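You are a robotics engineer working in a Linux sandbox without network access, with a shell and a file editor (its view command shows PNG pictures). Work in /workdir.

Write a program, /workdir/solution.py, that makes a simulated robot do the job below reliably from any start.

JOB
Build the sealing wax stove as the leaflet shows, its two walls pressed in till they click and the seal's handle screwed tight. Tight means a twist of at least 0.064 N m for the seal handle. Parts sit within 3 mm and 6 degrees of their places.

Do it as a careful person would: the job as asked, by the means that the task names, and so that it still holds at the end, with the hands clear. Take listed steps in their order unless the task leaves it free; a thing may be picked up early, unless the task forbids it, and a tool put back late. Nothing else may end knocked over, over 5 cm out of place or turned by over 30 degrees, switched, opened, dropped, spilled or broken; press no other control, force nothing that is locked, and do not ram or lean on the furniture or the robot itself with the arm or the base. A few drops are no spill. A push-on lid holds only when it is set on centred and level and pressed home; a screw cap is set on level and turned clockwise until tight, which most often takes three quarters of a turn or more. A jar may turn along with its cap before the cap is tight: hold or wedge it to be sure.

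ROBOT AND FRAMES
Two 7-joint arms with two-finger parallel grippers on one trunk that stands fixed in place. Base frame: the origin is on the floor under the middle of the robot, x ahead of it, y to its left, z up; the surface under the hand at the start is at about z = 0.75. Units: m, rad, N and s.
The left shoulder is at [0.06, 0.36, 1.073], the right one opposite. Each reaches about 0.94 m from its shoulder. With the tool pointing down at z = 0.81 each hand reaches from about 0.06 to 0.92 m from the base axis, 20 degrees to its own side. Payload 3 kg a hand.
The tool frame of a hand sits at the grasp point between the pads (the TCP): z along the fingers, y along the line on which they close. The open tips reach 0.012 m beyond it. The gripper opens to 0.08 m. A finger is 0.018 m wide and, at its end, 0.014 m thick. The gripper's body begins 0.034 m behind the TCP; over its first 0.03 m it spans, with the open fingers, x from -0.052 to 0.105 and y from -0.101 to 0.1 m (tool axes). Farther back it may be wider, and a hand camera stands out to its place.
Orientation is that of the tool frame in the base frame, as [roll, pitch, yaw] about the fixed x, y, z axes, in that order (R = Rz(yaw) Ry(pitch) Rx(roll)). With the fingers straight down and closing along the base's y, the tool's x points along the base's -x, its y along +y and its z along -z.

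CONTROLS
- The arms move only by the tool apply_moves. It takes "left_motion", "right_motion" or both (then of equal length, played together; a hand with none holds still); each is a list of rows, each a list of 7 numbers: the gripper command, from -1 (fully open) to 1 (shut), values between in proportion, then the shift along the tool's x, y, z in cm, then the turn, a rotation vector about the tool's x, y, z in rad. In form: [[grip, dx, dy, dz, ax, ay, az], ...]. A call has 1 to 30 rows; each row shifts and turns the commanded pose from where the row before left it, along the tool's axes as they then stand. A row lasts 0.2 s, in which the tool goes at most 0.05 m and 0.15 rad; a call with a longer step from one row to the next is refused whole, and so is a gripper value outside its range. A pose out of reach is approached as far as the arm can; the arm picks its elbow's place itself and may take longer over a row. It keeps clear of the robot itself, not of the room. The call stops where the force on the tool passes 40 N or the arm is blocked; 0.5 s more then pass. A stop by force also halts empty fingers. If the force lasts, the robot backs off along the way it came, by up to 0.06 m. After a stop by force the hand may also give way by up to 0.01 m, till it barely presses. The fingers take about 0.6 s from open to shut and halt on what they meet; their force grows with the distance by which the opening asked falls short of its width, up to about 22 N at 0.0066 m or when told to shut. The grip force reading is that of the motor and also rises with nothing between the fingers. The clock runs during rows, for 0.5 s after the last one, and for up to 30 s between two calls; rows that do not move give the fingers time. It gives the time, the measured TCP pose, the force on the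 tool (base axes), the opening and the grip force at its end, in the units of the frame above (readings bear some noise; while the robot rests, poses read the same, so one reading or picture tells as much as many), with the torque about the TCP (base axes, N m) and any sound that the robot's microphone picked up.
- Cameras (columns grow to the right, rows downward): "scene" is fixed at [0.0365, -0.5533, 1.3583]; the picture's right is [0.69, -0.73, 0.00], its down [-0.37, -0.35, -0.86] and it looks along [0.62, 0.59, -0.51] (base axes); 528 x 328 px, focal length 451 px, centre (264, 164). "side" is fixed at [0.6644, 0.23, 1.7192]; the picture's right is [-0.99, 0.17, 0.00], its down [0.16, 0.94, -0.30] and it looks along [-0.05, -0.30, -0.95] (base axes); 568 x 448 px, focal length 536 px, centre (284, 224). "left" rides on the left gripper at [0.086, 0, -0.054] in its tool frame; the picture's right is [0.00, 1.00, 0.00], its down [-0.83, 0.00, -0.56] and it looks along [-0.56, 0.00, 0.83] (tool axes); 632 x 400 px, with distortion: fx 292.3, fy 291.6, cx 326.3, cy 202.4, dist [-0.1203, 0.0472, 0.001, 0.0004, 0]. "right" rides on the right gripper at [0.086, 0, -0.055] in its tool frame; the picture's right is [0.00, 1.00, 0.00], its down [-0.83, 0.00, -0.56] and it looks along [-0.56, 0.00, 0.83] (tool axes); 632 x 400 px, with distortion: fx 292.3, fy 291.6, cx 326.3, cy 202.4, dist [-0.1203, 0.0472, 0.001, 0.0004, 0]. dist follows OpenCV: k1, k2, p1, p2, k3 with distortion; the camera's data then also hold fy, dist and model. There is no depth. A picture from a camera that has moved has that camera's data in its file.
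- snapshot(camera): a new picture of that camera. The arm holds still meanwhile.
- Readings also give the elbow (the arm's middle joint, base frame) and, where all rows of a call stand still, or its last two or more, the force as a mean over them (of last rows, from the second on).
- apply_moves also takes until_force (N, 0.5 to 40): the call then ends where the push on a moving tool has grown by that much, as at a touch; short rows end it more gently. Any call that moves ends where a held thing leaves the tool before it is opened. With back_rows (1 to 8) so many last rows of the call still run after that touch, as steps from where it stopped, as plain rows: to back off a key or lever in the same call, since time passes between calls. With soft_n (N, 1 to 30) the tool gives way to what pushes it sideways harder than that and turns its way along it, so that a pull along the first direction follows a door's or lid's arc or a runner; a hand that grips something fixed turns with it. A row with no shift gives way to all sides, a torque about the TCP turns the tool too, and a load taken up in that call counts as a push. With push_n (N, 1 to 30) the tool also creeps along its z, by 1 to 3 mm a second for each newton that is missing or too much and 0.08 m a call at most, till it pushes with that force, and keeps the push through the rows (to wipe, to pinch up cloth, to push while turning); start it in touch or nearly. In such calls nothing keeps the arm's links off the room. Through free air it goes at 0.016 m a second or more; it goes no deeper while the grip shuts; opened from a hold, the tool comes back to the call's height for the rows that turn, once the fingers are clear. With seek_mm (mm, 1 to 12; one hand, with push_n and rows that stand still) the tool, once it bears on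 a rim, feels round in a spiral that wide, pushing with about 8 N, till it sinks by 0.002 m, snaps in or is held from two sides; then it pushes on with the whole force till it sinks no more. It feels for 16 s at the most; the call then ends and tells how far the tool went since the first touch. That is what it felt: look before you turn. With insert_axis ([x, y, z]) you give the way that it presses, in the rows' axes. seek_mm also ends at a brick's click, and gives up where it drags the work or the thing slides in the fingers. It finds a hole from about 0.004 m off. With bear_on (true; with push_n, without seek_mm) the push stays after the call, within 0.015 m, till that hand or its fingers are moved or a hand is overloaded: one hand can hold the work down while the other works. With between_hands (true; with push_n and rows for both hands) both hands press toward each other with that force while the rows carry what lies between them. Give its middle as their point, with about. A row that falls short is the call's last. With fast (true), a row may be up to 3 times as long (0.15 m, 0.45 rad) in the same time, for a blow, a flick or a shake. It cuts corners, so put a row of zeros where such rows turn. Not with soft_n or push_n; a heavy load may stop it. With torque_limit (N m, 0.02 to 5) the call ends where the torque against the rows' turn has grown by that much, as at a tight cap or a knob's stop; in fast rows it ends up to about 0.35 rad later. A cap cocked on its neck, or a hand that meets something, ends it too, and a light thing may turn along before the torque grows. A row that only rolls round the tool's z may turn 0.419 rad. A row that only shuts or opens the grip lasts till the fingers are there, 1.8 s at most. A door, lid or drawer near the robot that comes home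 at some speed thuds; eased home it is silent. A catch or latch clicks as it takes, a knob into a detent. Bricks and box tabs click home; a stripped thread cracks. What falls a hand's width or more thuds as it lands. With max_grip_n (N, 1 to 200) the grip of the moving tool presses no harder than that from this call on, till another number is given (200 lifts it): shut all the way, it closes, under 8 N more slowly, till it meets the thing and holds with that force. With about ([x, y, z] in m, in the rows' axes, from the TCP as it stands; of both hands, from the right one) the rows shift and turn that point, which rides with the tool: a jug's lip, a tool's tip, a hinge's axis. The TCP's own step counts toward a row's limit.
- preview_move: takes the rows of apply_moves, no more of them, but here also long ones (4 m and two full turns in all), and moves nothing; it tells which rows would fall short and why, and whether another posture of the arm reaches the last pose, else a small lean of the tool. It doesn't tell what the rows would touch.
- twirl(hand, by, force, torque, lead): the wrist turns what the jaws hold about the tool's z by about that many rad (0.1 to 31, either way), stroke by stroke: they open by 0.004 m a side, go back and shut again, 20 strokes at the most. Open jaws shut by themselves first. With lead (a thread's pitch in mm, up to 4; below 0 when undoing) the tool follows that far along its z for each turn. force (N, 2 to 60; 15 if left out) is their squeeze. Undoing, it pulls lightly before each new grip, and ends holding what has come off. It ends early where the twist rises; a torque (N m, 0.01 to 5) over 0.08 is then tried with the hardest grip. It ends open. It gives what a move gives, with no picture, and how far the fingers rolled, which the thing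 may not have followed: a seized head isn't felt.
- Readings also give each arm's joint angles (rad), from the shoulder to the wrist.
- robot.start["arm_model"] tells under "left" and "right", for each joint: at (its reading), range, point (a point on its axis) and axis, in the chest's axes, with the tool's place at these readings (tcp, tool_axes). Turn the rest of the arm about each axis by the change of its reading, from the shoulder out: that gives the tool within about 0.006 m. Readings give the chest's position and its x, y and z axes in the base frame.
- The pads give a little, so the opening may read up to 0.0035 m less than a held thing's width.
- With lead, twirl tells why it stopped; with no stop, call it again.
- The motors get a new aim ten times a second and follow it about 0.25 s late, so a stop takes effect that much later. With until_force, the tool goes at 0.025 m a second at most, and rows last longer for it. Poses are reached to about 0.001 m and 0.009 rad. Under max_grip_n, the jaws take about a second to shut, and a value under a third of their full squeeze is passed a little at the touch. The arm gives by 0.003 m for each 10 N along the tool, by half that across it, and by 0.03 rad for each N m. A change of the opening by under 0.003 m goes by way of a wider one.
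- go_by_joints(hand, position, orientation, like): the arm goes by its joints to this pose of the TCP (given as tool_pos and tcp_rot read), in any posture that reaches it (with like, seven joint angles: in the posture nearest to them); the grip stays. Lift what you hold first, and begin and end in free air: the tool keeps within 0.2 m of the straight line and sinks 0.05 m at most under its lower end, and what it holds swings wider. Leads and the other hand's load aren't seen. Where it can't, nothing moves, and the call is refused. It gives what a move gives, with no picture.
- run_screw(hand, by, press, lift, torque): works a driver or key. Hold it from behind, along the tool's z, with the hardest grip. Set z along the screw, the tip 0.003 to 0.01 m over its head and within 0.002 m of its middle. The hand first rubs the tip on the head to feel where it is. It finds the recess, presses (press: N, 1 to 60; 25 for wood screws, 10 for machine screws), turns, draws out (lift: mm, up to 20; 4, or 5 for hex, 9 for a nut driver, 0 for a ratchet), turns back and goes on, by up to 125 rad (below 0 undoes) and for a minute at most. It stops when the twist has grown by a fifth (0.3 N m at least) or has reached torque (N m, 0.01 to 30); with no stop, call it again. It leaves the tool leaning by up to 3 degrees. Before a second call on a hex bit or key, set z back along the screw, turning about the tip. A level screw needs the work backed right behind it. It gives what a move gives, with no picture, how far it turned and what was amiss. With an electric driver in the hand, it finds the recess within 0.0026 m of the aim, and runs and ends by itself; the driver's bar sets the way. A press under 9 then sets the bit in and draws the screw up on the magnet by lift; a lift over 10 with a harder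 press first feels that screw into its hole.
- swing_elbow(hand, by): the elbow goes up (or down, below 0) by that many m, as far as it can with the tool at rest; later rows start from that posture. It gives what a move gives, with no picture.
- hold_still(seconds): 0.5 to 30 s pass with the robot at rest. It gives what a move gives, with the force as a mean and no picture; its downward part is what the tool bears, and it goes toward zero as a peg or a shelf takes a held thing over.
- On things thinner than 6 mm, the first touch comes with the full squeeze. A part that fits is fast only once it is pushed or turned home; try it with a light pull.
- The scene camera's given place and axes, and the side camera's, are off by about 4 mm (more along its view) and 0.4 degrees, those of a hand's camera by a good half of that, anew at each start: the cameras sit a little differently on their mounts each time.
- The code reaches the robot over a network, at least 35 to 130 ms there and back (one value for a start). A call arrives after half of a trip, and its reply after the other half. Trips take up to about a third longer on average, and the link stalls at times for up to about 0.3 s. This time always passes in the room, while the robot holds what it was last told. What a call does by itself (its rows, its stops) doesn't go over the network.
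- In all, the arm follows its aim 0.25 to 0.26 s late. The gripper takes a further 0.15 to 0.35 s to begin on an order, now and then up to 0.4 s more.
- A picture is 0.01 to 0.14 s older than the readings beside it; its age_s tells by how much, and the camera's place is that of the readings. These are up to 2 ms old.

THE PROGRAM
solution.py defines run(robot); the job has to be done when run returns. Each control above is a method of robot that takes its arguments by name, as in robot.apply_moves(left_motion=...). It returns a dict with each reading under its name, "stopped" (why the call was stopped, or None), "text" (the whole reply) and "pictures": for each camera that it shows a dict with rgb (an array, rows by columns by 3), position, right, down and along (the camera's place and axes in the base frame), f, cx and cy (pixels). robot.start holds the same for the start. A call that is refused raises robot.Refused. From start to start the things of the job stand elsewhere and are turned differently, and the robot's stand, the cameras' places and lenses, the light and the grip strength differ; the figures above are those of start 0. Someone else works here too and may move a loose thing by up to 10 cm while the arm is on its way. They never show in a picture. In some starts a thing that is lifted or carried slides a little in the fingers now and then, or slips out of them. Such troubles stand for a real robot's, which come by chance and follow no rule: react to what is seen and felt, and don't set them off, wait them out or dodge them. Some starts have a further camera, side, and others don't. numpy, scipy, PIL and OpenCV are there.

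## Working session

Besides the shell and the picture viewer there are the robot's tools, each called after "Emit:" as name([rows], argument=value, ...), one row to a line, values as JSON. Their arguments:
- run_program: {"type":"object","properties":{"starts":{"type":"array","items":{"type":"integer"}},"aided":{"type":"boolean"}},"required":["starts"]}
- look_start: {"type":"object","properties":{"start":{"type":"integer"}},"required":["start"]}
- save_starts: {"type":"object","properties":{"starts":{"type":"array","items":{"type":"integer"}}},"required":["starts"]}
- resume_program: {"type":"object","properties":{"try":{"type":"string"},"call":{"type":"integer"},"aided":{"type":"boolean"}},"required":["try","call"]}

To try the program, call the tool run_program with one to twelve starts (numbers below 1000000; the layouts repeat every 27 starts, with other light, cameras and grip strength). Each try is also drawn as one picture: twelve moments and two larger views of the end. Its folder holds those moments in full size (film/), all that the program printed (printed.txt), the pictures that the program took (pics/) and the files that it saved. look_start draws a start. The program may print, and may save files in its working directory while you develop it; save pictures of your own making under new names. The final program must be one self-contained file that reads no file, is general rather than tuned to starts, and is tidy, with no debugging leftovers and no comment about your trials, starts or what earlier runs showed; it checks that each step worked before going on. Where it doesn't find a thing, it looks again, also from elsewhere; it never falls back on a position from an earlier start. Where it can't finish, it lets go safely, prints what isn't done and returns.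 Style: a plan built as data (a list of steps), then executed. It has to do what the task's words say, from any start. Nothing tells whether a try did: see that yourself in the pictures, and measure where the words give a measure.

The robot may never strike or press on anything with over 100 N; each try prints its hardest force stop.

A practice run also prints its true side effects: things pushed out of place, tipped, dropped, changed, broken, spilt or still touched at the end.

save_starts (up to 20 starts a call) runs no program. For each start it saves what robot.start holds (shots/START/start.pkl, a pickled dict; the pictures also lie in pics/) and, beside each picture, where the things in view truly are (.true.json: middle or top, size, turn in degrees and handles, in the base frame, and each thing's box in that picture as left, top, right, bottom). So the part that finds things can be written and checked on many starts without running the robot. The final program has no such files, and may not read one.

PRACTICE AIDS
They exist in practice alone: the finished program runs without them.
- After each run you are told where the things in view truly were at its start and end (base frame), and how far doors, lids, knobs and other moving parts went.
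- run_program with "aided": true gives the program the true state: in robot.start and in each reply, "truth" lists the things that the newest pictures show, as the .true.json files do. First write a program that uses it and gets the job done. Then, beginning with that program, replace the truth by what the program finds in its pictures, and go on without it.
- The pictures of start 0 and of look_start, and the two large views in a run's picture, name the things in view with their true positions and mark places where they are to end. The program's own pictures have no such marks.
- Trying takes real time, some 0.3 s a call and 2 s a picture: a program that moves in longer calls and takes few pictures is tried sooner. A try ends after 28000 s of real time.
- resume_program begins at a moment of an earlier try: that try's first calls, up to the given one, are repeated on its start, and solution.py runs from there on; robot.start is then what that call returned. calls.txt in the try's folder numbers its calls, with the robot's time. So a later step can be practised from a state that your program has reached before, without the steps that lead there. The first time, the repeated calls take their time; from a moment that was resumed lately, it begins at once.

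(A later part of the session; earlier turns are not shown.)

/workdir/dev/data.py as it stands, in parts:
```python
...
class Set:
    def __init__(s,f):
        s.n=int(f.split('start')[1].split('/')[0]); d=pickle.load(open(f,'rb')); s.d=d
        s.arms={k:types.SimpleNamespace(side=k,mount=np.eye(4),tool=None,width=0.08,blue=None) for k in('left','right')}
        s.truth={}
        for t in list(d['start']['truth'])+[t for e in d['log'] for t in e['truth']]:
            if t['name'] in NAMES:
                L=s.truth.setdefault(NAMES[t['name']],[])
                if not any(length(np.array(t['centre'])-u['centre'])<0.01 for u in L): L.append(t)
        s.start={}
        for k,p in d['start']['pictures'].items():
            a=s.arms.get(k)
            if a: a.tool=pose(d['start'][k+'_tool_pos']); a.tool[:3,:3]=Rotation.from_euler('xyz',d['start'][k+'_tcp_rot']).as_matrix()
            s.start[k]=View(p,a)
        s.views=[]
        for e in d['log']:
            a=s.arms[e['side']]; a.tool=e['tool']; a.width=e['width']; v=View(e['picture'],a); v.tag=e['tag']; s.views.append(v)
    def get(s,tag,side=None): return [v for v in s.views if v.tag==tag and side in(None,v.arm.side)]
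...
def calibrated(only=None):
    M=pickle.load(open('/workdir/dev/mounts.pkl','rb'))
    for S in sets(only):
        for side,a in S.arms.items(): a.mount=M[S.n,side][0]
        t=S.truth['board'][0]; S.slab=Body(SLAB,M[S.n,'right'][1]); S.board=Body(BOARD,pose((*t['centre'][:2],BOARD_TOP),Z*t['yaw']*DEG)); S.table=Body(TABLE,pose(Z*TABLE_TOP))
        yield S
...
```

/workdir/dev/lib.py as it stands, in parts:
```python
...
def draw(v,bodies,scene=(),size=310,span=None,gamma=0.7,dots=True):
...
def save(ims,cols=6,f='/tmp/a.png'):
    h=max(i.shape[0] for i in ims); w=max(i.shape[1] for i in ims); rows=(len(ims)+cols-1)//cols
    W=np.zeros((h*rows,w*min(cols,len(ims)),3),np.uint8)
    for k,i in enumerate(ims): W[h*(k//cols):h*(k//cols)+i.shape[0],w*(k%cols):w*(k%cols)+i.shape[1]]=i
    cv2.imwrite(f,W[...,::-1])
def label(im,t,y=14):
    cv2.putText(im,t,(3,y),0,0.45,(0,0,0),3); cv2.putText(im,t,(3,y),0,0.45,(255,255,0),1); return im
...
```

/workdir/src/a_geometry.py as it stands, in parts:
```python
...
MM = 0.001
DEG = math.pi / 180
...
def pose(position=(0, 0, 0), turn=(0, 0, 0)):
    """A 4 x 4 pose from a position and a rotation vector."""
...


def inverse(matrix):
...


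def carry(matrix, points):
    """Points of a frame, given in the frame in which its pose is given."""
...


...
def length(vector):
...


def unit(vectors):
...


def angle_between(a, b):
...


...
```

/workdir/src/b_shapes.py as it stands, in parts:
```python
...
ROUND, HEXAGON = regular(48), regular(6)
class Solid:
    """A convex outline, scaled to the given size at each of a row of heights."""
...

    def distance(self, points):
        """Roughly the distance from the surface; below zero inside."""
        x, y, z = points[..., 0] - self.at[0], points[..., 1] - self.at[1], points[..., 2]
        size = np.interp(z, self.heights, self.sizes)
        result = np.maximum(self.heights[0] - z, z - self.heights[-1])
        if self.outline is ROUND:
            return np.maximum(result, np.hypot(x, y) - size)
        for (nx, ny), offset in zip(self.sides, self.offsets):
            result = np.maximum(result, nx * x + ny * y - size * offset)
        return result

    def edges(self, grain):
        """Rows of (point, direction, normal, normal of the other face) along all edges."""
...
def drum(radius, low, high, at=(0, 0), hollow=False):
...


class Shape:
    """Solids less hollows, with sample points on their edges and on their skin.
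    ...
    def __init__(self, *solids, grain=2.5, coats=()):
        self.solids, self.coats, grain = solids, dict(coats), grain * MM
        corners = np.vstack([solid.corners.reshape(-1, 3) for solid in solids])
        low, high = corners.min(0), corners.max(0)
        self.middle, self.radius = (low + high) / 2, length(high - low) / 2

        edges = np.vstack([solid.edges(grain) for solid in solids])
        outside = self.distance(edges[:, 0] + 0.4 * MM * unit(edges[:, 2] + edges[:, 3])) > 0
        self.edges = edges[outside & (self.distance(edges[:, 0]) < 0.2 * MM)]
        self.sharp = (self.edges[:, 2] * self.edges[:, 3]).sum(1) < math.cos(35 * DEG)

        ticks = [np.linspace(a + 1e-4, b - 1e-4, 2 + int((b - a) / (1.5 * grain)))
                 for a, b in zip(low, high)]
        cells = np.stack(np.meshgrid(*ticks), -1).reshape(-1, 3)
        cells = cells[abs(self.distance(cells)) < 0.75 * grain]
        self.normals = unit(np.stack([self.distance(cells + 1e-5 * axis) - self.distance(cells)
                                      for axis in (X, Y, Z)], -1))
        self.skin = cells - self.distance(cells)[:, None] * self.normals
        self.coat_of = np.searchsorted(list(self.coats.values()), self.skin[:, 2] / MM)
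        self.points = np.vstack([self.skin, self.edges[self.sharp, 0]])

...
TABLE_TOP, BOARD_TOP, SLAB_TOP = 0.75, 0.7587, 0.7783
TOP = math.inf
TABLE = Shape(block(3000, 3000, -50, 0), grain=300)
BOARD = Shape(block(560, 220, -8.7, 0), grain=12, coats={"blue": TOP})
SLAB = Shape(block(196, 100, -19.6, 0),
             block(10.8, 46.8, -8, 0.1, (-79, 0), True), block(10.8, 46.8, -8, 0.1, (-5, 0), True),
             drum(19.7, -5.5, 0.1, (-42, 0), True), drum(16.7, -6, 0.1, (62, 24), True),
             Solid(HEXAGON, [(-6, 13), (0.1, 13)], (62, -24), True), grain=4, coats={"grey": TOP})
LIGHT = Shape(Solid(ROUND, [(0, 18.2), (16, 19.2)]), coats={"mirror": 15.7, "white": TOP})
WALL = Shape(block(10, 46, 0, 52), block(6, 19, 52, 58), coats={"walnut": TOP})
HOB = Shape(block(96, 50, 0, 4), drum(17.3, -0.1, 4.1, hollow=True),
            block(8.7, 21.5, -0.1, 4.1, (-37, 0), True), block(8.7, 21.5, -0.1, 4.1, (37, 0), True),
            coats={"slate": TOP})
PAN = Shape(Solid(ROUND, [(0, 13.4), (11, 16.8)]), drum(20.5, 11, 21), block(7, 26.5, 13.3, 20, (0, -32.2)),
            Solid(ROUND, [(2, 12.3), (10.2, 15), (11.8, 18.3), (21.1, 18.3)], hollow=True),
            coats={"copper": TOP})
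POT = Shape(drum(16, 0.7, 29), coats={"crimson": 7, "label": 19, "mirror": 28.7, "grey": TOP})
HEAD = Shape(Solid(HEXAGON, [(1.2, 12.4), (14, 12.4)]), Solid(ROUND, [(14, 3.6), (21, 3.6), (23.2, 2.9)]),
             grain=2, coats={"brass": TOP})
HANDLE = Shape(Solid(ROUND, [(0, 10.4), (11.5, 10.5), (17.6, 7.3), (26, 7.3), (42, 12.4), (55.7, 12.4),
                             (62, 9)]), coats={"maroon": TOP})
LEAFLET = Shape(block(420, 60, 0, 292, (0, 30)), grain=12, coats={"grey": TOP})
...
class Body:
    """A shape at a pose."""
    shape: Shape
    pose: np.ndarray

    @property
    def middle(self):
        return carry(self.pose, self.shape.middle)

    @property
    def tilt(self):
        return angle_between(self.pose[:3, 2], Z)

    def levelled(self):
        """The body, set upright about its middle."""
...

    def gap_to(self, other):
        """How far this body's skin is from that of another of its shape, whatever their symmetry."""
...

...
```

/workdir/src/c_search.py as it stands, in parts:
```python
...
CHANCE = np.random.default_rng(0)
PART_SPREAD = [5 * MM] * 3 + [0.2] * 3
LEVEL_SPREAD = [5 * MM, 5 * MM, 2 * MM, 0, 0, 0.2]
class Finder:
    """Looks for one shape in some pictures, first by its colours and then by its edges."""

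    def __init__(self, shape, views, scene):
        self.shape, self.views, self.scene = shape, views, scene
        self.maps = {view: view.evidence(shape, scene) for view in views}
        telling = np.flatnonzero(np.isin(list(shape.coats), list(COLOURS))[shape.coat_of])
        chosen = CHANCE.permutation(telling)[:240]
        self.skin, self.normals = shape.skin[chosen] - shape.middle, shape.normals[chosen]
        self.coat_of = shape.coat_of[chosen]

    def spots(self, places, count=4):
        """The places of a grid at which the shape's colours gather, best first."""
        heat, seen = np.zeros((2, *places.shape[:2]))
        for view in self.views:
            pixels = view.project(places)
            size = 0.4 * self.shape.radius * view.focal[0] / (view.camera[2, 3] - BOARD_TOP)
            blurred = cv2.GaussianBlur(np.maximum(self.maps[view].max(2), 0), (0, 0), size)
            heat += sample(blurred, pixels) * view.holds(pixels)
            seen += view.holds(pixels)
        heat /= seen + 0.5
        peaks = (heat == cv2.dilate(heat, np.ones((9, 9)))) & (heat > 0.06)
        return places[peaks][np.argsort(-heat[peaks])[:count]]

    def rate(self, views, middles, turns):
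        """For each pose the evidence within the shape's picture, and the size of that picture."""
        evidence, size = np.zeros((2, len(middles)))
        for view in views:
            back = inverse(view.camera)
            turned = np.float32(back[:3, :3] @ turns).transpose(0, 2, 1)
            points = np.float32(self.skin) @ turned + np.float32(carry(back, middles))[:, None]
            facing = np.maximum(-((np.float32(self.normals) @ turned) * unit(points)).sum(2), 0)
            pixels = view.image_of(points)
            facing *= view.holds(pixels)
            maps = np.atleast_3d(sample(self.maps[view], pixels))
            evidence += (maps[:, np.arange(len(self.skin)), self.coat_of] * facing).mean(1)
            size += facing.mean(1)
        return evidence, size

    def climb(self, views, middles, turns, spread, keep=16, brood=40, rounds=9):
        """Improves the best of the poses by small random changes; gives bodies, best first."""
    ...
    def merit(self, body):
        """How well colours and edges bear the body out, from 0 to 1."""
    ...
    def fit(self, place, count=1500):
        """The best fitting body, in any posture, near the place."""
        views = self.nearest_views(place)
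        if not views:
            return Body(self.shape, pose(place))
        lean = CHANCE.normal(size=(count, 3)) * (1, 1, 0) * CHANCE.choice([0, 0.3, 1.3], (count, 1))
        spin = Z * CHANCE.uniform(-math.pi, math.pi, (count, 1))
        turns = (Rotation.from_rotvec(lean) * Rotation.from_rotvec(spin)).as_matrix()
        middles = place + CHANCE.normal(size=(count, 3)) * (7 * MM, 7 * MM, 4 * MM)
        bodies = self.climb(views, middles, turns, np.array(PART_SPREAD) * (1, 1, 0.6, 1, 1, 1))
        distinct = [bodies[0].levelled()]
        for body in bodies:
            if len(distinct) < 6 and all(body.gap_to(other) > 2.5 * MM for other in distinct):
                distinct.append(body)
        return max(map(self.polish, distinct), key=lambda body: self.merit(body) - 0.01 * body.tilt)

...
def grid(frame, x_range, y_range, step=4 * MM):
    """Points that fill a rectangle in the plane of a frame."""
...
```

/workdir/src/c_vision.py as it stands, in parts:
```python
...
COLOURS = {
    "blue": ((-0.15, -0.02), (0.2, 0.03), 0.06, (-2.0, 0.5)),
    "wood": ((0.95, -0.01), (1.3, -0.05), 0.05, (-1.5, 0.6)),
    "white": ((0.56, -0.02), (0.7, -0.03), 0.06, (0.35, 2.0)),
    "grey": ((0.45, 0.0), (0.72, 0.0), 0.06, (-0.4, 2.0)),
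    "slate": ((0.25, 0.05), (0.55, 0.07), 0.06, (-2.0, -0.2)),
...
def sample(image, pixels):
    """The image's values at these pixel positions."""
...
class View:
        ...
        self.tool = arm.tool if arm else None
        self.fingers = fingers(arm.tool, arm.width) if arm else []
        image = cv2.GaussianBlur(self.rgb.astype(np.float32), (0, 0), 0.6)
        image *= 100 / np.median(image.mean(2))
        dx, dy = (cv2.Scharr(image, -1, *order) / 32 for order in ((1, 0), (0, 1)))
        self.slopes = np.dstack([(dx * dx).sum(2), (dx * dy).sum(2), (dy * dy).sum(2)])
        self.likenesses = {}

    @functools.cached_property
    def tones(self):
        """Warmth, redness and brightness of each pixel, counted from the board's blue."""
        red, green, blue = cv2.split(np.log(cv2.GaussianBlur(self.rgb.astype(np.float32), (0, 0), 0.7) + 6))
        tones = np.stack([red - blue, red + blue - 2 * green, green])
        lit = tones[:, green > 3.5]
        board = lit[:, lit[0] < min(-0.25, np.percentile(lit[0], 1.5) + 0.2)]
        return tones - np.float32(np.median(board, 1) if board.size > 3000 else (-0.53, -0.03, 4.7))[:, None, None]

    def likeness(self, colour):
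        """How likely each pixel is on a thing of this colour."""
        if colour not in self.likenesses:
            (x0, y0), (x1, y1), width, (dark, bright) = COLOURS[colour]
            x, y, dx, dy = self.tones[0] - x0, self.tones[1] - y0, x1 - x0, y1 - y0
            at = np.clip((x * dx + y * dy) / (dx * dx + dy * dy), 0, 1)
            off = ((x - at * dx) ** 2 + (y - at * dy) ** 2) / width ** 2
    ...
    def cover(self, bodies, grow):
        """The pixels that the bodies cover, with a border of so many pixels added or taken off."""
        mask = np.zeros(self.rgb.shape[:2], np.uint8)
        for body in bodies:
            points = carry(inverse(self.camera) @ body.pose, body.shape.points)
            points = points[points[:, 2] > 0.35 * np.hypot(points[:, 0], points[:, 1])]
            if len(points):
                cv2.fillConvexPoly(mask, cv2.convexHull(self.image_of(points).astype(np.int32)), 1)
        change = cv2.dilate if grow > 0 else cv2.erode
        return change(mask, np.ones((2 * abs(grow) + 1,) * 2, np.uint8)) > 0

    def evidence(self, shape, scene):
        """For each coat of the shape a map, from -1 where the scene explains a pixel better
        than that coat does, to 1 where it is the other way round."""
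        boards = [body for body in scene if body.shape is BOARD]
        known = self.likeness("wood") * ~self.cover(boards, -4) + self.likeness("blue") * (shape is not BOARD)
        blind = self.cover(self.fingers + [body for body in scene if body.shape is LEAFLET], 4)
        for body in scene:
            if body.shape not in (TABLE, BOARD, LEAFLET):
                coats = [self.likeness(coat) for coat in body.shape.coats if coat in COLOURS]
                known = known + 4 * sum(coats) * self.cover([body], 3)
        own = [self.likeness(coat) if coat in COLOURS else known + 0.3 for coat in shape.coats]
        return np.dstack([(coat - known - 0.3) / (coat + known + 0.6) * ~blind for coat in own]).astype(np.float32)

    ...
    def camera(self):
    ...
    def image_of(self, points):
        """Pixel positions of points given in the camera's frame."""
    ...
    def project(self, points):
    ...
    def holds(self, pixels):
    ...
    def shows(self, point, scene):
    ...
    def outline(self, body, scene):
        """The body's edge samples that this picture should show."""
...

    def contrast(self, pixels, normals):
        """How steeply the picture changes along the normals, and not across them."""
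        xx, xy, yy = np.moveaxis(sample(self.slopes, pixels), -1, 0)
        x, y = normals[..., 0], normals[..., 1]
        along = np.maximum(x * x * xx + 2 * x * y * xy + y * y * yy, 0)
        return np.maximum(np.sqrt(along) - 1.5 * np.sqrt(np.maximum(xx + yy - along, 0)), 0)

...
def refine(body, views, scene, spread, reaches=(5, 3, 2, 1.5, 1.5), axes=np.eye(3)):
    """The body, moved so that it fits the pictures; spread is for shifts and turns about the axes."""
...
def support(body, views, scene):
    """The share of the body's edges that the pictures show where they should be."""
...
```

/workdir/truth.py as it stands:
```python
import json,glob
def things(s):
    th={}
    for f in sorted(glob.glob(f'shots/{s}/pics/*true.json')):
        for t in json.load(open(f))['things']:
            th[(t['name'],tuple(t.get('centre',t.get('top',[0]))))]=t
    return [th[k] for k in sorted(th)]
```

View /tmp/a.png

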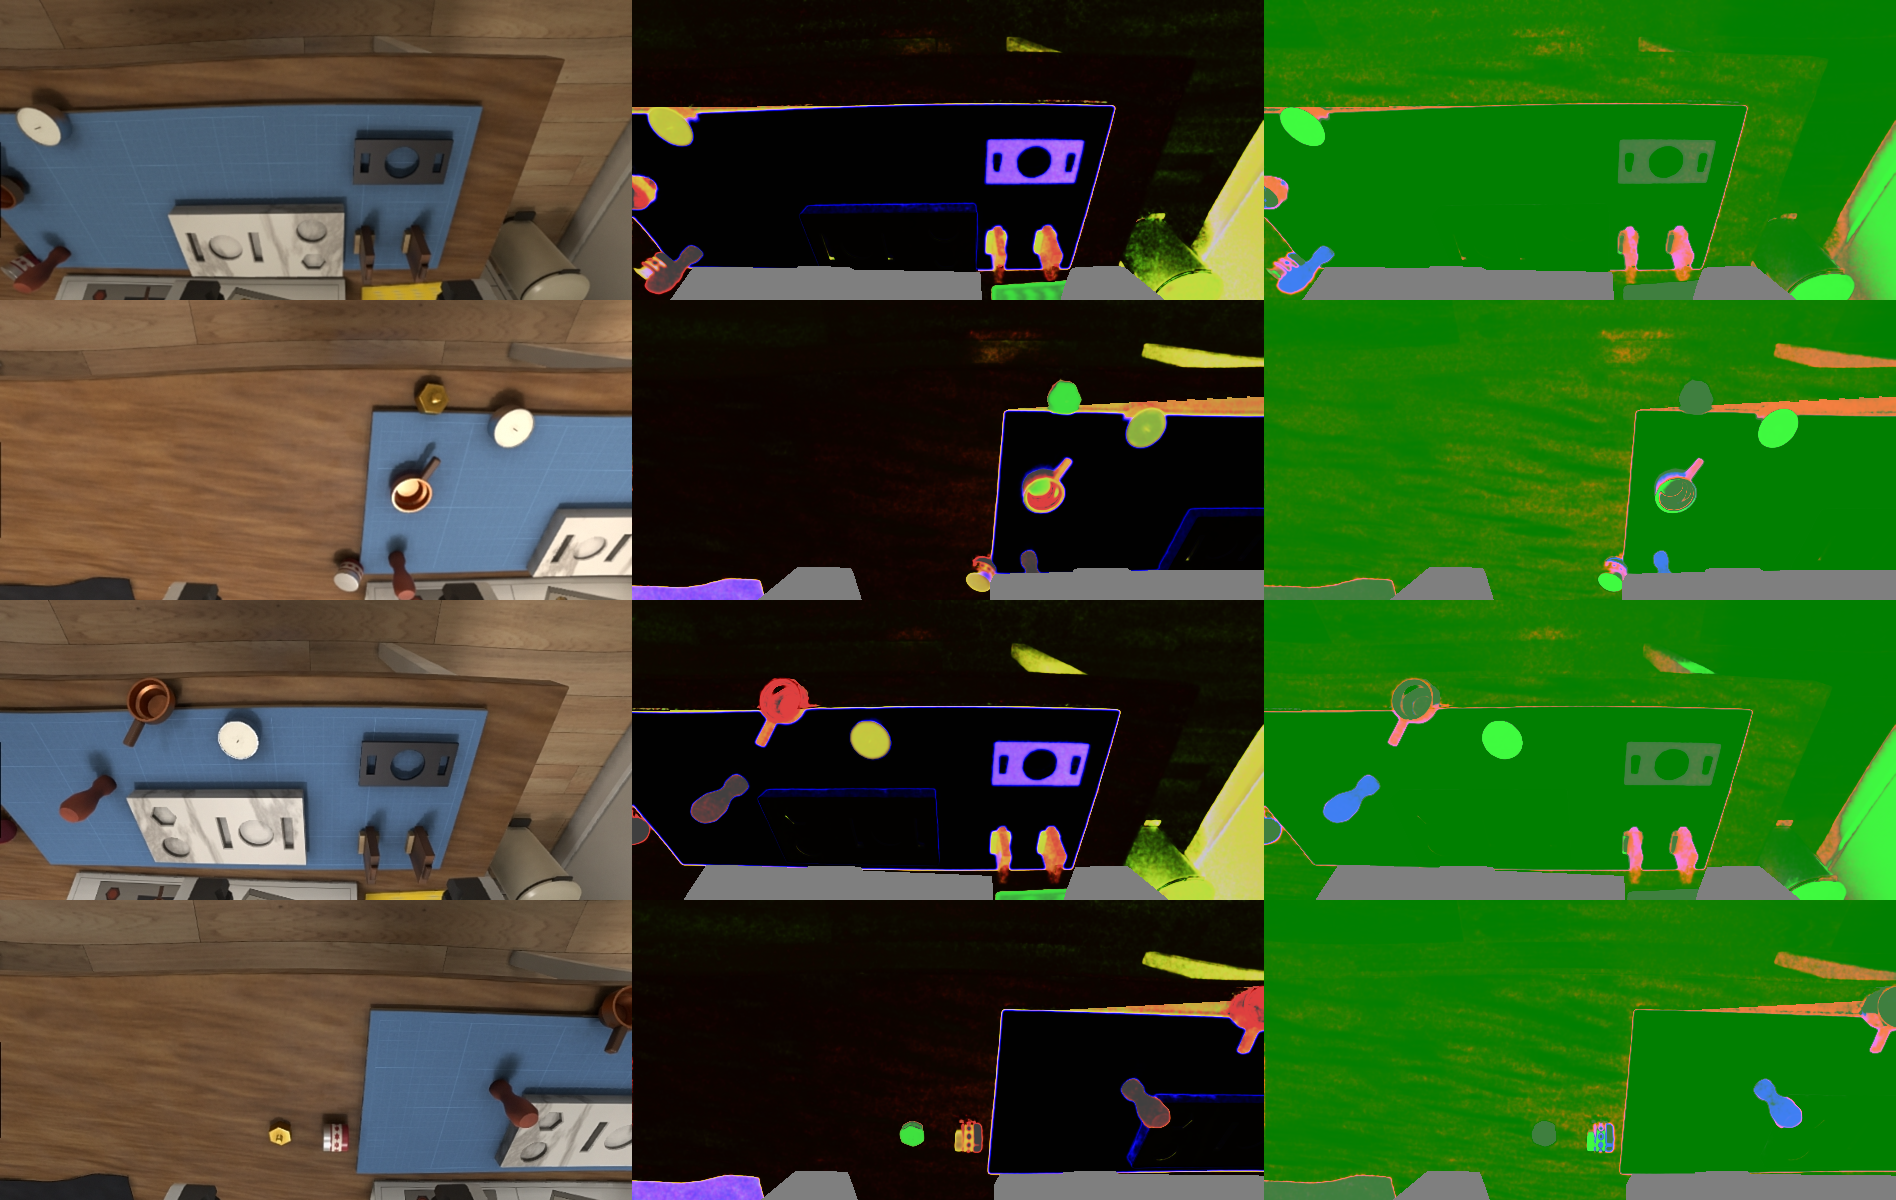

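```bash
cd /workdir && python3 - <<'E'
s=open('src/c_vision.py').read()
s=s.replace("points[points[:, 2] > 0.35 * np.hypot","points[points[:, 2] > 0.68 * np.hypot")
a=s.index('    def evidence('); b=s.index('    @property\n    def camera')
s=s[:a]+'''    def backdrop(self, scene):
        """How likely each pixel is on the known bodies, and which pixels can tell anything."""
        boards = [body for body in scene if body.shape is BOARD]
        known = 0.3 + self.likeness("wood") * ~self.cover(boards, -4) + self.likeness("blue") * len(boards)
        for body in scene:
            if body.shape not in (TABLE, BOARD, LEAFLET):
                coats = [self.likeness(coat) for coat in body.shape.coats if coat in COLOURS]
                known += 4 * sum(coats) * self.cover([body], 3)
        return known, ~self.cover(self.fingers + [body for body in scene if body.shape is LEAFLET], 4)

'''+s[b:]
open('src/c_vision.py','w').write(s)

s=open('src/b_shapes.py').read()
s=s.replace('''    def distance(self, points):
        result = np.full(points.shape[:-1], np.inf)''','''    @functools.cached_property
    def filled(self):
        """The shape without its hollows."""
        solids = [solid for solid in self.solids if not solid.hollow]
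        return Shape(*solids, grain=self.radius / MM / 16, coats=self.coats)

    def distance(self, points):
        result = np.full(points.shape[:-1], np.inf)''')
open('src/b_shapes.py','w').write(s)

s=open('src/c_search.py').read()
a=s.index('    def __init__'); b=s.index('    def rate(')
s=s[:a]+'''    def __init__(self, shape, views, scene):
        self.shape, self.views, self.scene = shape, views, scene
        self.backdrop = functools.cache(lambda view: view.backdrop(scene))
        self.evidence = functools.cache(self.evidence)
        hull = shape.filled
        telling = np.flatnonzero(np.isin(list(shape.coats), list(COLOURS))[hull.coat_of])
        chosen = CHANCE.permutation(telling)[:300]
        self.skin, self.normals = hull.skin[chosen] - shape.middle, hull.normals[chosen]
        self.coat_of = hull.coat_of[chosen]

    def evidence(self, view):
        """For each coat a map, from -1 where the known bodies explain a pixel better than that
        coat does, to 1 where it is the other way round."""
        known, telling = self.backdrop(view)
        own = [view.likeness(coat) + 0.3 if coat in COLOURS else known for coat in self.shape.coats]
        return np.dstack([(coat - known) / (coat + known) * telling for coat in own]).astype(np.float32)

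    def spots(self, places, count=3):
        """The places of a grid at which a patch of the shape's own colour lies, best first."""
        colour = next(coat for coat in self.shape.coats if coat in COLOURS)
        heat, seen = np.zeros((2, *places.shape[:2]))
        for view in self.views:
            known, telling = self.backdrop(view)
            others = sum(view.likeness(other) for other in MARKS if other != colour)
            share = np.float32(view.likeness(colour) / (view.likeness(colour) + others + known) * telling)
            size = round(1.1 * self.shape.radius * view.focal[0] / (view.camera[2, 3] - BOARD_TOP))
            patch = cv2.blur(cv2.blur(share, (size, size)), (size // 2,) * 2) - cv2.blur(share, (3 * size,) * 2)
            pixels = view.project(places)
            shown = view.holds(pixels) * sample(np.float32(telling), pixels)
            heat += sample(patch, pixels) * shown
            seen += shown
        heat /= seen + 0.5
        peaks = (heat == cv2.dilate(heat, np.ones((9, 9)))) & (heat > max(0.02, 0.4 * heat.max()))
        self.heat = np.sort(heat[peaks])[::-1]  # dev
        return places[peaks][np.argsort(-heat[peaks])[:count]]

'''+s[b:]
s=s.replace("sample(self.maps[view], pixels)","sample(self.evidence(view), pixels)")
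s=s.replace("PART_SPREAD = [","MARKS = (\"white\", \"slate\", \"walnut\", \"maroon\", \"crimson\", \"copper\", \"brass\")\nPART_SPREAD = [")
open('src/c_search.py','w').write(s)
E
cd dev && cat > t8.py <<'E'
from data import *
SH={'hob':HOB,'wall':WALL,'handle':HANDLE,'head':HEAD,'pan':PAN,'pot':POT,'light':LIGHT}
only=[int(a) for a in sys.argv[1:]] or None
for S in calibrated(only):
    scene=known(S)
    views=[S.start['left'],S.start['right']]+S.get('survey')+S.get('calib')
    o=f'{S.n:2d}'; t0=time.time()
    for n,sh in SH.items():
        F=Finder(sh,views,scene); P=F.spots(grid(S.board.pose@pose(Z*0.012),(-0.34,0.5),(-0.17,0.14)))
        o+=f'|{n} '+' '.join('%d:%.2f'%(min(length((p-t['centre'])[:2]) for t in S.truth[n])*1000,h) for p,h in zip(P,F.heat))
    print(o,'%.0fs'%(time.time()-t0),flush=True)
E
python3 t8.py
```

```text
 0|hob 2:0.29|wall 29:0.26 110:0.13|handle 18:0.19|head 2:0.51|pan 9:0.30|pot 15:0.09|light 5:0.44 74:0.24 521:0.19 2s
 1|hob 9:0.27|wall 15:0.29 14:0.23|handle 13:0.20|head 5:0.37|pan 28:0.21|pot 57:0.09 24:0.07|light 2:0.46 167:0.28 411:0.23 2s
 3|hob 22:0.25 5:0.25|wall 29:0.27 17:0.27 3:0.21|handle 7:0.23|head 2:0.34|pan 14:0.27|pot 16:0.10|light 1:0.52 185:0.38 310:0.24 2s
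 8|hob 31:0.26 13:0.25 296:0.12|wall 17:0.26 11:0.24 62:0.23|handle 6:0.21|head 3:0.47 472:0.23|pan 9:0.29|pot 8:0.19 139:0.08|light 2:0.35 432:0.24 247:0.19 2s
 9|hob 3:0.28|wall 24:0.24 19:0.21|handle 12:0.20 65:0.17|head 0:0.49|pan 13:0.21|pot 97:0.10 23:0.07|light 2:0.58 2s
10|hob 5:0.27|wall 21:0.29|handle 14:0.18 106:0.10 89:0.09|head 3:0.36 129:0.19 101:0.18|pan 13:0.30|pot 13:0.23|light 0:0.55 422:0.24 2s
11|hob 4:0.30|wall 23:0.32 15:0.29|handle 48:0.15|head 1:0.44 543:0.22|pan 14:0.18|pot 67:0.08 17:0.06 157:0.06|light 2:0.49 299:0.22 302:0.21 2s
14|hob 6:0.28|wall 32:0.31 17:0.26|handle 13:0.25|head 1:0.42|pan 15:0.36|pot 12:0.08 155:0.06|light 1:0.48 143:0.31 546:0.24 2s
18|hob 4:0.29|wall 28:0.30|handle 17:0.20|head 11:0.35|pan 12:0.38|pot 25:0.19 193:0.14|light 1:0.56 2s
20|hob 4:0.28|wall 29:0.32|handle 30:0.19|head 3:0.41 413:0.34|pan 15:0.37|pot 244:0.07|light 3:0.55 248:0.34 2s
22|hob 1:0.27|wall 17:0.26 15:0.24|handle 13:0.20|head 10:0.28 571:0.19|pan 16:0.18|pot 182:0.13 9:0.07|light 3:0.51 71:0.35 2s
23|hob 2:0.29|wall 28:0.32|handle 3:0.27|head 1:0.56 354:0.25|pan 8:0.29|pot 15:0.08|light 4:0.46 74:0.30 337:0.26 2s
```

```bash
cd /workdir && python3 - <<'E'
s=open('src/c_search.py').read()
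s=s.replace("size = round(1.1 * self.shape.radius * view.focal[0] / (view.camera[2, 3] - BOARD_TOP))","size = round(0.022 * view.focal[0] / (view.camera[2, 3] - BOARD_TOP))")
s=s.replace("middles = place + CHANCE.normal(size=(count, 3)) * (7 * MM, 7 * MM, 4 * MM)","middles = place + CHANCE.normal(size=(count, 3)) * self.shape.radius * (0.3, 0.3, 0.15)")
open('src/c_search.py','w').write(s)
E
cd dev && cat > t10.py <<'E'
from data import *
SH={'hob':HOB,'wall':WALL,'handle':HANDLE,'head':HEAD,'pan':PAN,'pot':POT,'light':LIGHT}
names=sys.argv[1].split(',') if sys.argv[1]!='all' else list(SH)
only=[int(a) for a in sys.argv[2:]] or None
ims=[]; rng=np.random.default_rng(1)
for S in calibrated(only):
    scene=known(S)
    o=f'{S.n:2d}'; t0=time.time()
    for n in names:
        sh=SH[n]; t=S.truth[n][0]; vs=S.get('walls' if n=='wall' else n)
        F=Finder(sh,vs,scene); b=F.fit(np.array(t['centre'])+rng.normal(size=3)*[.006,.006,.004]); m=F.merit(b)
        d=length(b.middle-t['centre'])*1000; bad=d>2.5 or abs(b.tilt/DEG-t['tilt'])>5
        o+=f"|{n} {m:.2f} d{d:.0f} T{b.tilt/DEG:.0f}/{t['tilt']}{' BAD' if bad else ''}"
        if bad: ims+=[label(draw(v,[b],scene,size=230),f'{S.n} {m:.2f}') for v in vs]
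    print(o,'%.0fs'%(time.time()-t0),flush=True)
if ims: save(ims[:40],8)
E
timeout 570 python3 t10.py all
```

```text
 0|hob 0.57 d1 T179/0 BAD|wall 0.56 d1 T0/0|handle 0.72 d1 T0/0|head 0.45 d4 T20/29 BAD|pan 0.68 d1 T0/0|pot 0.79 d1 T0/0|light 0.82 d1 T0/0 10s
 1|hob 0.55 d0 T0/0|wall 0.58 d1 T0/0|handle 0.82 d1 T0/0|head 0.60 d2 T0/0|pan 0.67 d2 T0/0|pot 0.81 d2 T0/0|light 0.73 d2 T17/17 10s
 3|hob 0.53 d1 T0/0|wall 0.62 d1 T0/0|handle 0.75 d1 T0/0|head 0.69 d2 T0/0|pan 0.64 d2 T25/24|pot 0.76 d1 T22/22|light 0.74 d2 T0/0 10s
 8|hob 0.50 d1 T0/0|wall 0.58 d1 T0/0|handle 0.82 d1 T0/0|head 0.36 d6 T26/135 BAD|pan 0.69 d1 T0/0|pot 0.35 d2 T136/91 BAD|light 0.84 d1 T0/0 10s
 9|hob 0.58 d1 T0/0|wall 0.61 d1 T0/0|handle 0.84 d1 T0/0|head 0.68 d8 T178/0 BAD|pan 0.56 d1 T0/0|pot 0.74 d1 T17/18|light 0.83 d1 T0/0 9s
10|hob 0.57 d0 T179/0 BAD|wall 0.57 d1 T0/0|handle 0.82 d1 T0/0|head 0.61 d1 T0/0|pan 0.63 d1 T0/0|pot 0.42 d4 T104/90 BAD|light 0.75 d2 T16/19 9s
11|hob 0.49 d1 T0/0|wall 0.56 d2 T0/0|handle 0.73 d2 T0/0|head 0.51 d1 T18/26 BAD|pan 0.66 d2 T0/0|pot 0.74 d1 T21/21|light 0.84 d1 T0/0 10s
14|hob 0.50 d1 T0/0|wall 0.58 d1 T0/0|handle 0.78 d1 T0/0|head 0.64 d1 T0/0|pan 0.54 d0 T22/28 BAD|pot 0.70 d1 T0/0|light 0.74 d1 T0/0 8s
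18|hob 0.52 d1 T0/0|wall 0.57 d0 T0/0|handle 0.82 d1 T0/0|head 0.62 d2 T0/0|pan 0.69 d1 T37/36|pot 0.49 d5 T135/90 BAD|light 0.82 d1 T0/0 8s
20|hob 0.53 d0 T0/0|wall 0.56 d1 T0/0|handle 0.68 d1 T0/0|head 0.64 d2 T0/0|pan 0.66 d1 T29/29|pot 0.78 d1 T0/0|light 0.72 d3 T23/23 BAD 10s
22|hob 0.57 d1 T0/0|wall 0.60 d1 T0/0|handle 0.78 d1 T0/0|head 0.65 d8 T178/0 BAD|pan 0.72 d2 T0/0|pot 0.79 d2 T0/0|light 0.75 d1 T14/18 12s
23|hob 0.59 d1 T0/0|wall 0.60 d1 T0/0|handle 0.76 d1 T87/87|head 0.65 d2 T0/0|pan 0.56 d2 T23/23|pot 0.79 d1 T0/0|light 0.82 d1 T0/0 13s
```

View /tmp/a.png

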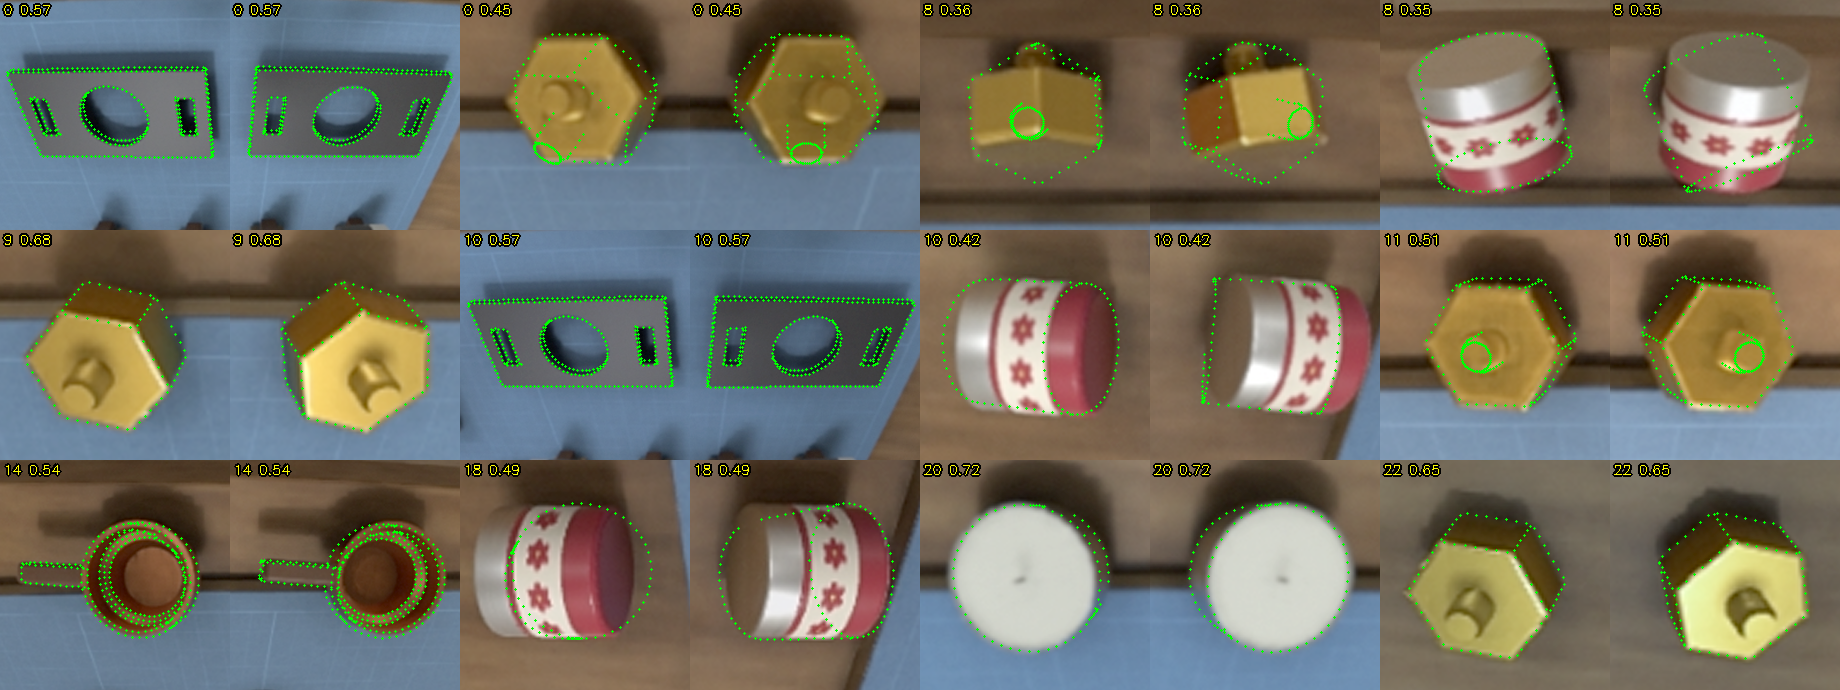

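```bash
cd /workdir && python3 - <<'E'
s=open('src/b_shapes.py').read()
s=s.replace('''< math.cos(35 * DEG)
''','''< math.cos(35 * DEG)
        self.sharp |= np.isin((self.edges[:, 0, 2] / MM).round(3), list(self.coats.values())) \\
            & (self.edges[:, 1, 2] == 0)
''')
s=s.replace('''POT = Shape(drum(16, 0.7, 29), coats={"crimson": 7, "label": 19, "mirror": 28.7, "grey": TOP})''',
'''POT = Shape(Solid(ROUND, [(0.3, 15.8), (7, 16), (19, 16), (29, 16)]),
            coats={"crimson": 7, "label": 19, "mirror": TOP})''')
open('src/b_shapes.py','w').write(s)

s=open('src/c_vision.py').read()
s=s.replace('''    def contrast(self, pixels, normals):
        """How steeply the picture changes along the normals, and not across them."""
        xx, xy, yy = np.moveaxis(sample(self.slopes, pixels), -1, 0)''','''    @functools.cached_property
    def soft_slopes(self):
        return cv2.GaussianBlur(self.slopes, (0, 0), 1.2)

    def contrast(self, pixels, normals, soft=False):
        """How steeply the picture changes along the normals, and not across them."""
        xx, xy, yy = np.moveaxis(sample(self.soft_slopes if soft else self.slopes, pixels), -1, 0)''')
open('src/c_vision.py','w').write(s)
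E
cat > src/c_search.py <<'E'
from c_vision import *  # dev


# ---------------------------------------------------------------------------- searching

CHANCE = np.random.default_rng(0)
MARKS = ("white", "slate", "walnut", "maroon", "crimson", "copper", "brass")
FREE_SPREAD = np.array([4 * MM, 4 * MM, 2 * MM, 0.15, 0.15, 0.25])
LEVEL_SPREAD = FREE_SPREAD * (1, 1, 1, 0, 0, 1)


def grid(frame, x_range, y_range, step=4 * MM):
    """Points that fill a rectangle in the plane of a frame."""
    x, y = np.meshgrid(np.arange(*x_range, step), np.arange(*y_range, step))
    return carry(frame, np.dstack([x, y, 0 * x]))


def ground(points, scene):
    """The height of table, board or slab under each point."""
    heights = np.full(points.shape[:-1], TABLE_TOP)
    for body in scene:
        if body.shape in (BOARD, SLAB):
            x, y = body.shape.solids[0].outline[0] * MM
            local = abs((points[..., :2] - body.pose[:2, 3]) @ body.pose[:2, :2])
            heights = np.maximum(heights, body.pose[2, 3] * ((local[..., 0] < x) & (local[..., 1] < y)))
    return heights


class Finder:
    """Looks for one shape in some pictures, by its colours, its edges and the ways it can rest.

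    Many trial poses are rated at once, each given by the shape's middle and a rotation matrix.
    """

    def __init__(self, shape, views, scene):
        self.shape, self.views, self.scene = shape, views, scene
        self.backdrop = functools.cache(lambda view: view.backdrop(scene))
        self.evidence = functools.cache(self.evidence)
        hull = shape.filled
        chosen = CHANCE.permutation(np.flatnonzero(np.isin(list(shape.coats), list(COLOURS))[hull.coat_of]))[:200]
        self.skin, self.normals = hull.skin[chosen] - shape.middle, hull.normals[chosen]
        self.coat_of = hull.coat_of[chosen]
        self.rim = CHANCE.permutation(hull.points)[:350] - shape.middle
        chosen = CHANCE.permutation(len(shape.edges))[:400]
        self.edges, self.sharp = shape.edges[chosen], shape.sharp[chosen]

    def evidence(self, view):
        """For each coat a map, from -1 where the known bodies explain a pixel better than that
        coat does, to 1 where it is the other way round."""
        known, telling = self.backdrop(view)
        own = [view.likeness(coat) + 0.3 if coat in COLOURS else known for coat in self.shape.coats]
        return np.dstack([(coat - known) / (coat + known) * telling for coat in own]).astype(np.float32)

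    def spots(self, places, count=3):
        """The places of a grid at which a patch of the shape's own colour lies, best first."""
        colour = next(coat for coat in self.shape.coats if coat in COLOURS)
        heat, seen = np.zeros((2, *places.shape[:2]))
        for view in self.views:
            known, telling = self.backdrop(view)
            others = sum(view.likeness(other) for other in MARKS if other != colour)
            share = np.float32(view.likeness(colour) / (view.likeness(colour) + others + known) * telling)
            size = round(0.022 * view.focal[0] / (view.camera[2, 3] - BOARD_TOP))
            patch = cv2.blur(cv2.blur(share, (size, size)), (size // 2,) * 2) - cv2.blur(share, (4 * size,) * 2)
            pixels = view.project(places)
            shown = view.holds(pixels) * sample(np.float32(telling), pixels)
            heat += sample(patch, pixels) * shown
            seen += shown
        heat /= seen + 0.5
        peaks = (heat == cv2.dilate(heat, np.ones((9, 9)))) & (heat > max(0.02, 0.3 * heat.max()))
        self.heat = np.sort(heat[peaks])[::-1]  # dev
        return places[peaks][np.argsort(-heat[peaks])[:count]]

    def colour_fit(self, views, middles, turns):
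        """For each pose the evidence within the shape's outline, and the size of that outline."""
        evidence, size = np.zeros((2, len(middles)))
        for view in views:
            back = inverse(view.camera)
            turned = np.float32(back[:3, :3] @ turns).transpose(0, 2, 1)
            points = np.float32(self.skin) @ turned + np.float32(carry(back, middles))[:, None]
            facing = np.maximum(-((np.float32(self.normals) @ turned) * unit(points)).sum(2), 0)
            pixels = view.image_of(points)
            facing *= view.holds(pixels)
            maps = np.atleast_3d(sample(self.evidence(view), pixels))
            evidence += (maps[:, np.arange(len(self.skin)), self.coat_of] * facing).mean(1)
            size += facing.mean(1)
        return evidence, size

    def edge_fit(self, views, middles, turns):
        """For each pose how clear the pictures' edges are along those that face the cameras."""
        clear, count = np.zeros((2, len(middles)))
        for view in views:
            back = inverse(view.camera)
            turned = np.float32(back[:3, :3] @ turns).transpose(0, 2, 1)
            points, along, one, other = (np.float32(each) @ turned for each in self.edges.transpose(1, 0, 2))
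            points += np.float32(carry(back, middles - turns @ self.shape.middle))[:, None]
            one, other = (-(normals * unit(points)).sum(2) for normals in (one, other))
            shown = np.where(self.sharp, np.maximum(one, other) > 0, abs(one + other) < 0.35)
            pixels = view.image_of(points[shown])
            normals = unit(view.image_of(points[shown] + MM * along[shown]) - pixels)[:, ::-1] * (1, -1)
            contrast = view.contrast(pixels, normals, soft=True) * view.holds(pixels)
            clear += np.bincount(shown.nonzero()[0], contrast / (contrast + 5), len(middles))
            count += shown.sum(1)
        return clear / (count + 5)

    def gaps(self, middles, turns):
        """For each pose the shape's points, counted from its middle, and their heights over the ground."""
        spokes = np.float32(self.rim) @ np.float32(turns).transpose(0, 2, 1)
        points = spokes + np.float32(middles)[:, None]
        return spokes, points[..., 2] - ground(points, self.scene)

    def unrest(self, middles, turns):
        """For each pose, from 0 to 1, how far it is from resting on the ground."""
        spokes, gaps = self.gaps(middles, turns)
        sunk = np.maximum(-np.partition(gaps, 2, axis=1)[:, 2], 0)
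        rocking = np.max([np.where(spokes[..., :2] @ side > -1.5 * MM, gaps, 1).min(1) for side in ROUND[::6]], 0)
        return 1 - np.exp(-np.maximum(sunk + np.maximum(rocking, 0) - MM, 0) / (4 * MM))

    def climb(self, rate, middles, turns, spread, keep=14, brood=24, rounds=10):
        """Improves the best of the poses by small random changes; gives bodies, best first."""
        best = np.argsort(-rate(middles, turns))[:keep]
        middles, turns = middles[best], turns[best]
        for scale in np.geomspace(0.8, 0.12, rounds):
            change = CHANCE.normal(size=(len(middles), brood, 6)) * spread * scale
            change[:, 0] = 0
            change = change.reshape(-1, 6)
            middles = np.repeat(middles, brood, 0) + change[:, :3]
            turns = Rotation.from_rotvec(change[:, 3:]).as_matrix() @ np.repeat(turns, brood, 0)
            scores = rate(middles, turns).reshape(-1, brood)
            best = (scores.argmax(1) + brood * np.arange(len(scores)))[np.argsort(-scores.max(1))]
            middles, turns = middles[best], turns[best]
        poses = np.tile(np.eye(4), (len(middles), 1, 1))
        poses[:, :3, :3], poses[:, :3, 3] = turns, middles - turns @ self.shape.middle
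        return [Body(self.shape, each) for each in poses]

    def nearest_views(self, point):
        """The three nearest of the pictures that show the point."""
        views = [view for view in self.views if view.shows(point, self.scene)]
        return sorted(views, key=lambda view: length(view.camera[:3, 3] - point))[:3]

    def merit(self, body):
        """How well colours and edges bear the body out, from 0 to 1."""
        views = self.nearest_views(body.middle)
        if not views:
            return 0.0
        evidence, size = self.colour_fit(views, body.middle[None], body.pose[None, :3, :3])
        return math.sqrt(max(0, evidence[0] / (size[0] + 0.02)) * support(body, views, self.scene))

    def polish(self, body):
        """The body fitted to the edges; one that stands almost upright is set level."""
        views = self.nearest_views(body.middle)
        if views:
            body = refine(body, views, self.scene, FREE_SPREAD, (3, 2, 1.5))
            if body.tilt < 6 * DEG:
                body = refine(body.levelled(), views, self.scene, LEVEL_SPREAD, (2, 1.5))
        return body

    def trials(self, place, tilt, count):
        """Poses near the place that touch the ground, at about this tilt."""
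        lean = CHANCE.normal(size=(count, 3)) * (1, 1, 0) * CHANCE.choice([0, 0.35], (count, 1))
        angles = np.c_[CHANCE.uniform(0, 360, count), np.full(count, tilt), 30 * CHANCE.integers(0, 12, count)]
        turns = (Rotation.from_rotvec(lean) * Rotation.from_euler("ZXZ", angles, degrees=True)).as_matrix()
        middles = place + CHANCE.normal(size=(count, 3)) * self.shape.radius * (0.3, 0.3, 0)
        middles[:, 2] -= self.gaps(middles, turns)[1].min(1)
        return middles, turns

    def fit(self, place, tilts):
        """The best fitting body near the place, resting at about one of the tilts."""
        views = self.nearest_views(place)
        if not views:
            return Body(self.shape, pose(place))
        bodies = []
        for tilt in tilts:
            middles, turns = self.trials(place, tilt, 1500)
            evidence, size = self.colour_fit(views, middles, turns)
            best = np.argsort(0.3 * self.unrest(middles, turns) - evidence / (size.mean() + 0.02))[:300]

            def rate(middles, turns):
                return self.colour_fit(views, middles, turns)[0] / (size.mean() + 0.02) \
                    + 2 * self.edge_fit(views, middles, turns) - 0.3 * self.unrest(middles, turns)

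            distinct = []
            for body in self.climb(rate, middles[best], turns[best], FREE_SPREAD):
                if len(distinct) < 3 and all(body.gap_to(other) > 2.5 * MM for other in distinct):
                    distinct.append(body)
            bodies += map(self.polish, distinct)
        self.all = [(b, self.merit(b), self.unrest(b.middle[None], b.pose[None, :3, :3])[0]) for b in bodies]  # dev
        return max(bodies, key=lambda body: self.merit(body) - 0.01 * body.tilt
                   - 0.15 * self.unrest(body.middle[None], body.pose[None, :3, :3])[0])
E
cd dev && python3 - <<'E'
s=open('t10.py').read()
s=s.replace("[.006,.006,.004]);","[.006,.006,.004],TL[n]);").replace("names=","TL={'hob':[0],'wall':[0,90],'handle':[0,87],'head':[0,90,135],'pan':[0,180],'pot':[0,90,180],'light':[0]}\nnames=")
s=s.replace("""{' BAD' if bad else ''}\"""","""{' BAD' if bad else ''} u{[u for c,m,u in F.all if c is b][0]:.1f} (%.2f)\"%max([mm-0.15*u for c,mm,u in F.all if angle_between(c.pose[:3,2],b.pose[:3,2])>0.3]+[0])""")
open('t10.py','w').write(s)
E
(timeout 570 python3 t10.py head,pot,pan > /tmp/o1; cat /tmp/o1)
```

```text
 0|head 0.63 d1 T29/29 u0.2 (0.54)|pot 0.73 d1 T0/0 u0.0 (0.31)|pan 0.68 d1 T0/0 u0.0 (0.48) 25s
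 1|head 0.61 d2 T0/0 u0.1 (0.44)|pot 0.75 d2 T0/0 u0.1 (0.35)|pan 0.67 d2 T0/0 u0.0 (0.35) 26s
 3|head 0.69 d2 T0/0 u0.3 (0.48)|pot 0.58 d1 T22/22 u0.0 (0.44)|pan 0.55 d10 T25/24 BAD u0.1 (0.41) 26s
 8|head 0.60 d1 T135/135 u0.0 (0.41)|pot 0.75 d1 T91/91 u0.0 (0.45)|pan 0.69 d1 T0/0 u0.0 (0.48) 26s
 9|head 0.66 d2 T0/0 u0.2 (0.47)|pot 0.69 d1 T17/18 u0.0 (0.36)|pan 0.60 d1 T0/0 u0.0 (0.32) 33s
10|head 0.61 d1 T0/0 u0.1 (0.43)|pot 0.65 d1 T90/90 u0.0 (0.43)|pan 0.64 d1 T0/0 u0.0 (0.34) 28s
11|head 0.63 d2 T25/26 u0.0 (0.54)|pot 0.63 d1 T21/21 u0.1 (0.40)|pan 0.66 d2 T0/0 u0.0 (0.35) 23s
14|head 0.64 d1 T0/0 u0.1 (0.46)|pot 0.69 d1 T0/0 u0.0 (0.30)|pan 0.61 d25 T27/28 BAD u0.1 (0.37) 22s
18|head 0.61 d2 T0/0 u0.1 (0.43)|pot 0.69 d1 T90/90 u0.0 (0.43)|pan 0.64 d1 T33/36 u0.0 (0.41) 24s
20|head 0.63 d2 T0/0 u0.1 (0.44)|pot 0.65 d1 T0/0 u0.0 (0.37)|pan 0.60 d1 T25/29 u0.1 (0.41) 30s
22|head 0.63 d2 T0/0 u0.2 (0.48)|pot 0.72 d2 T0/0 u0.1 (0.41)|pan 0.72 d2 T0/0 u0.0 (0.38) 31s
23|head 0.64 d2 T0/0 u0.0 (0.44)|pot 0.73 d1 T0/0 u0.0 (0.41)|pan 0.60 d2 T23/23 u0.1 (0.40) 31s
```

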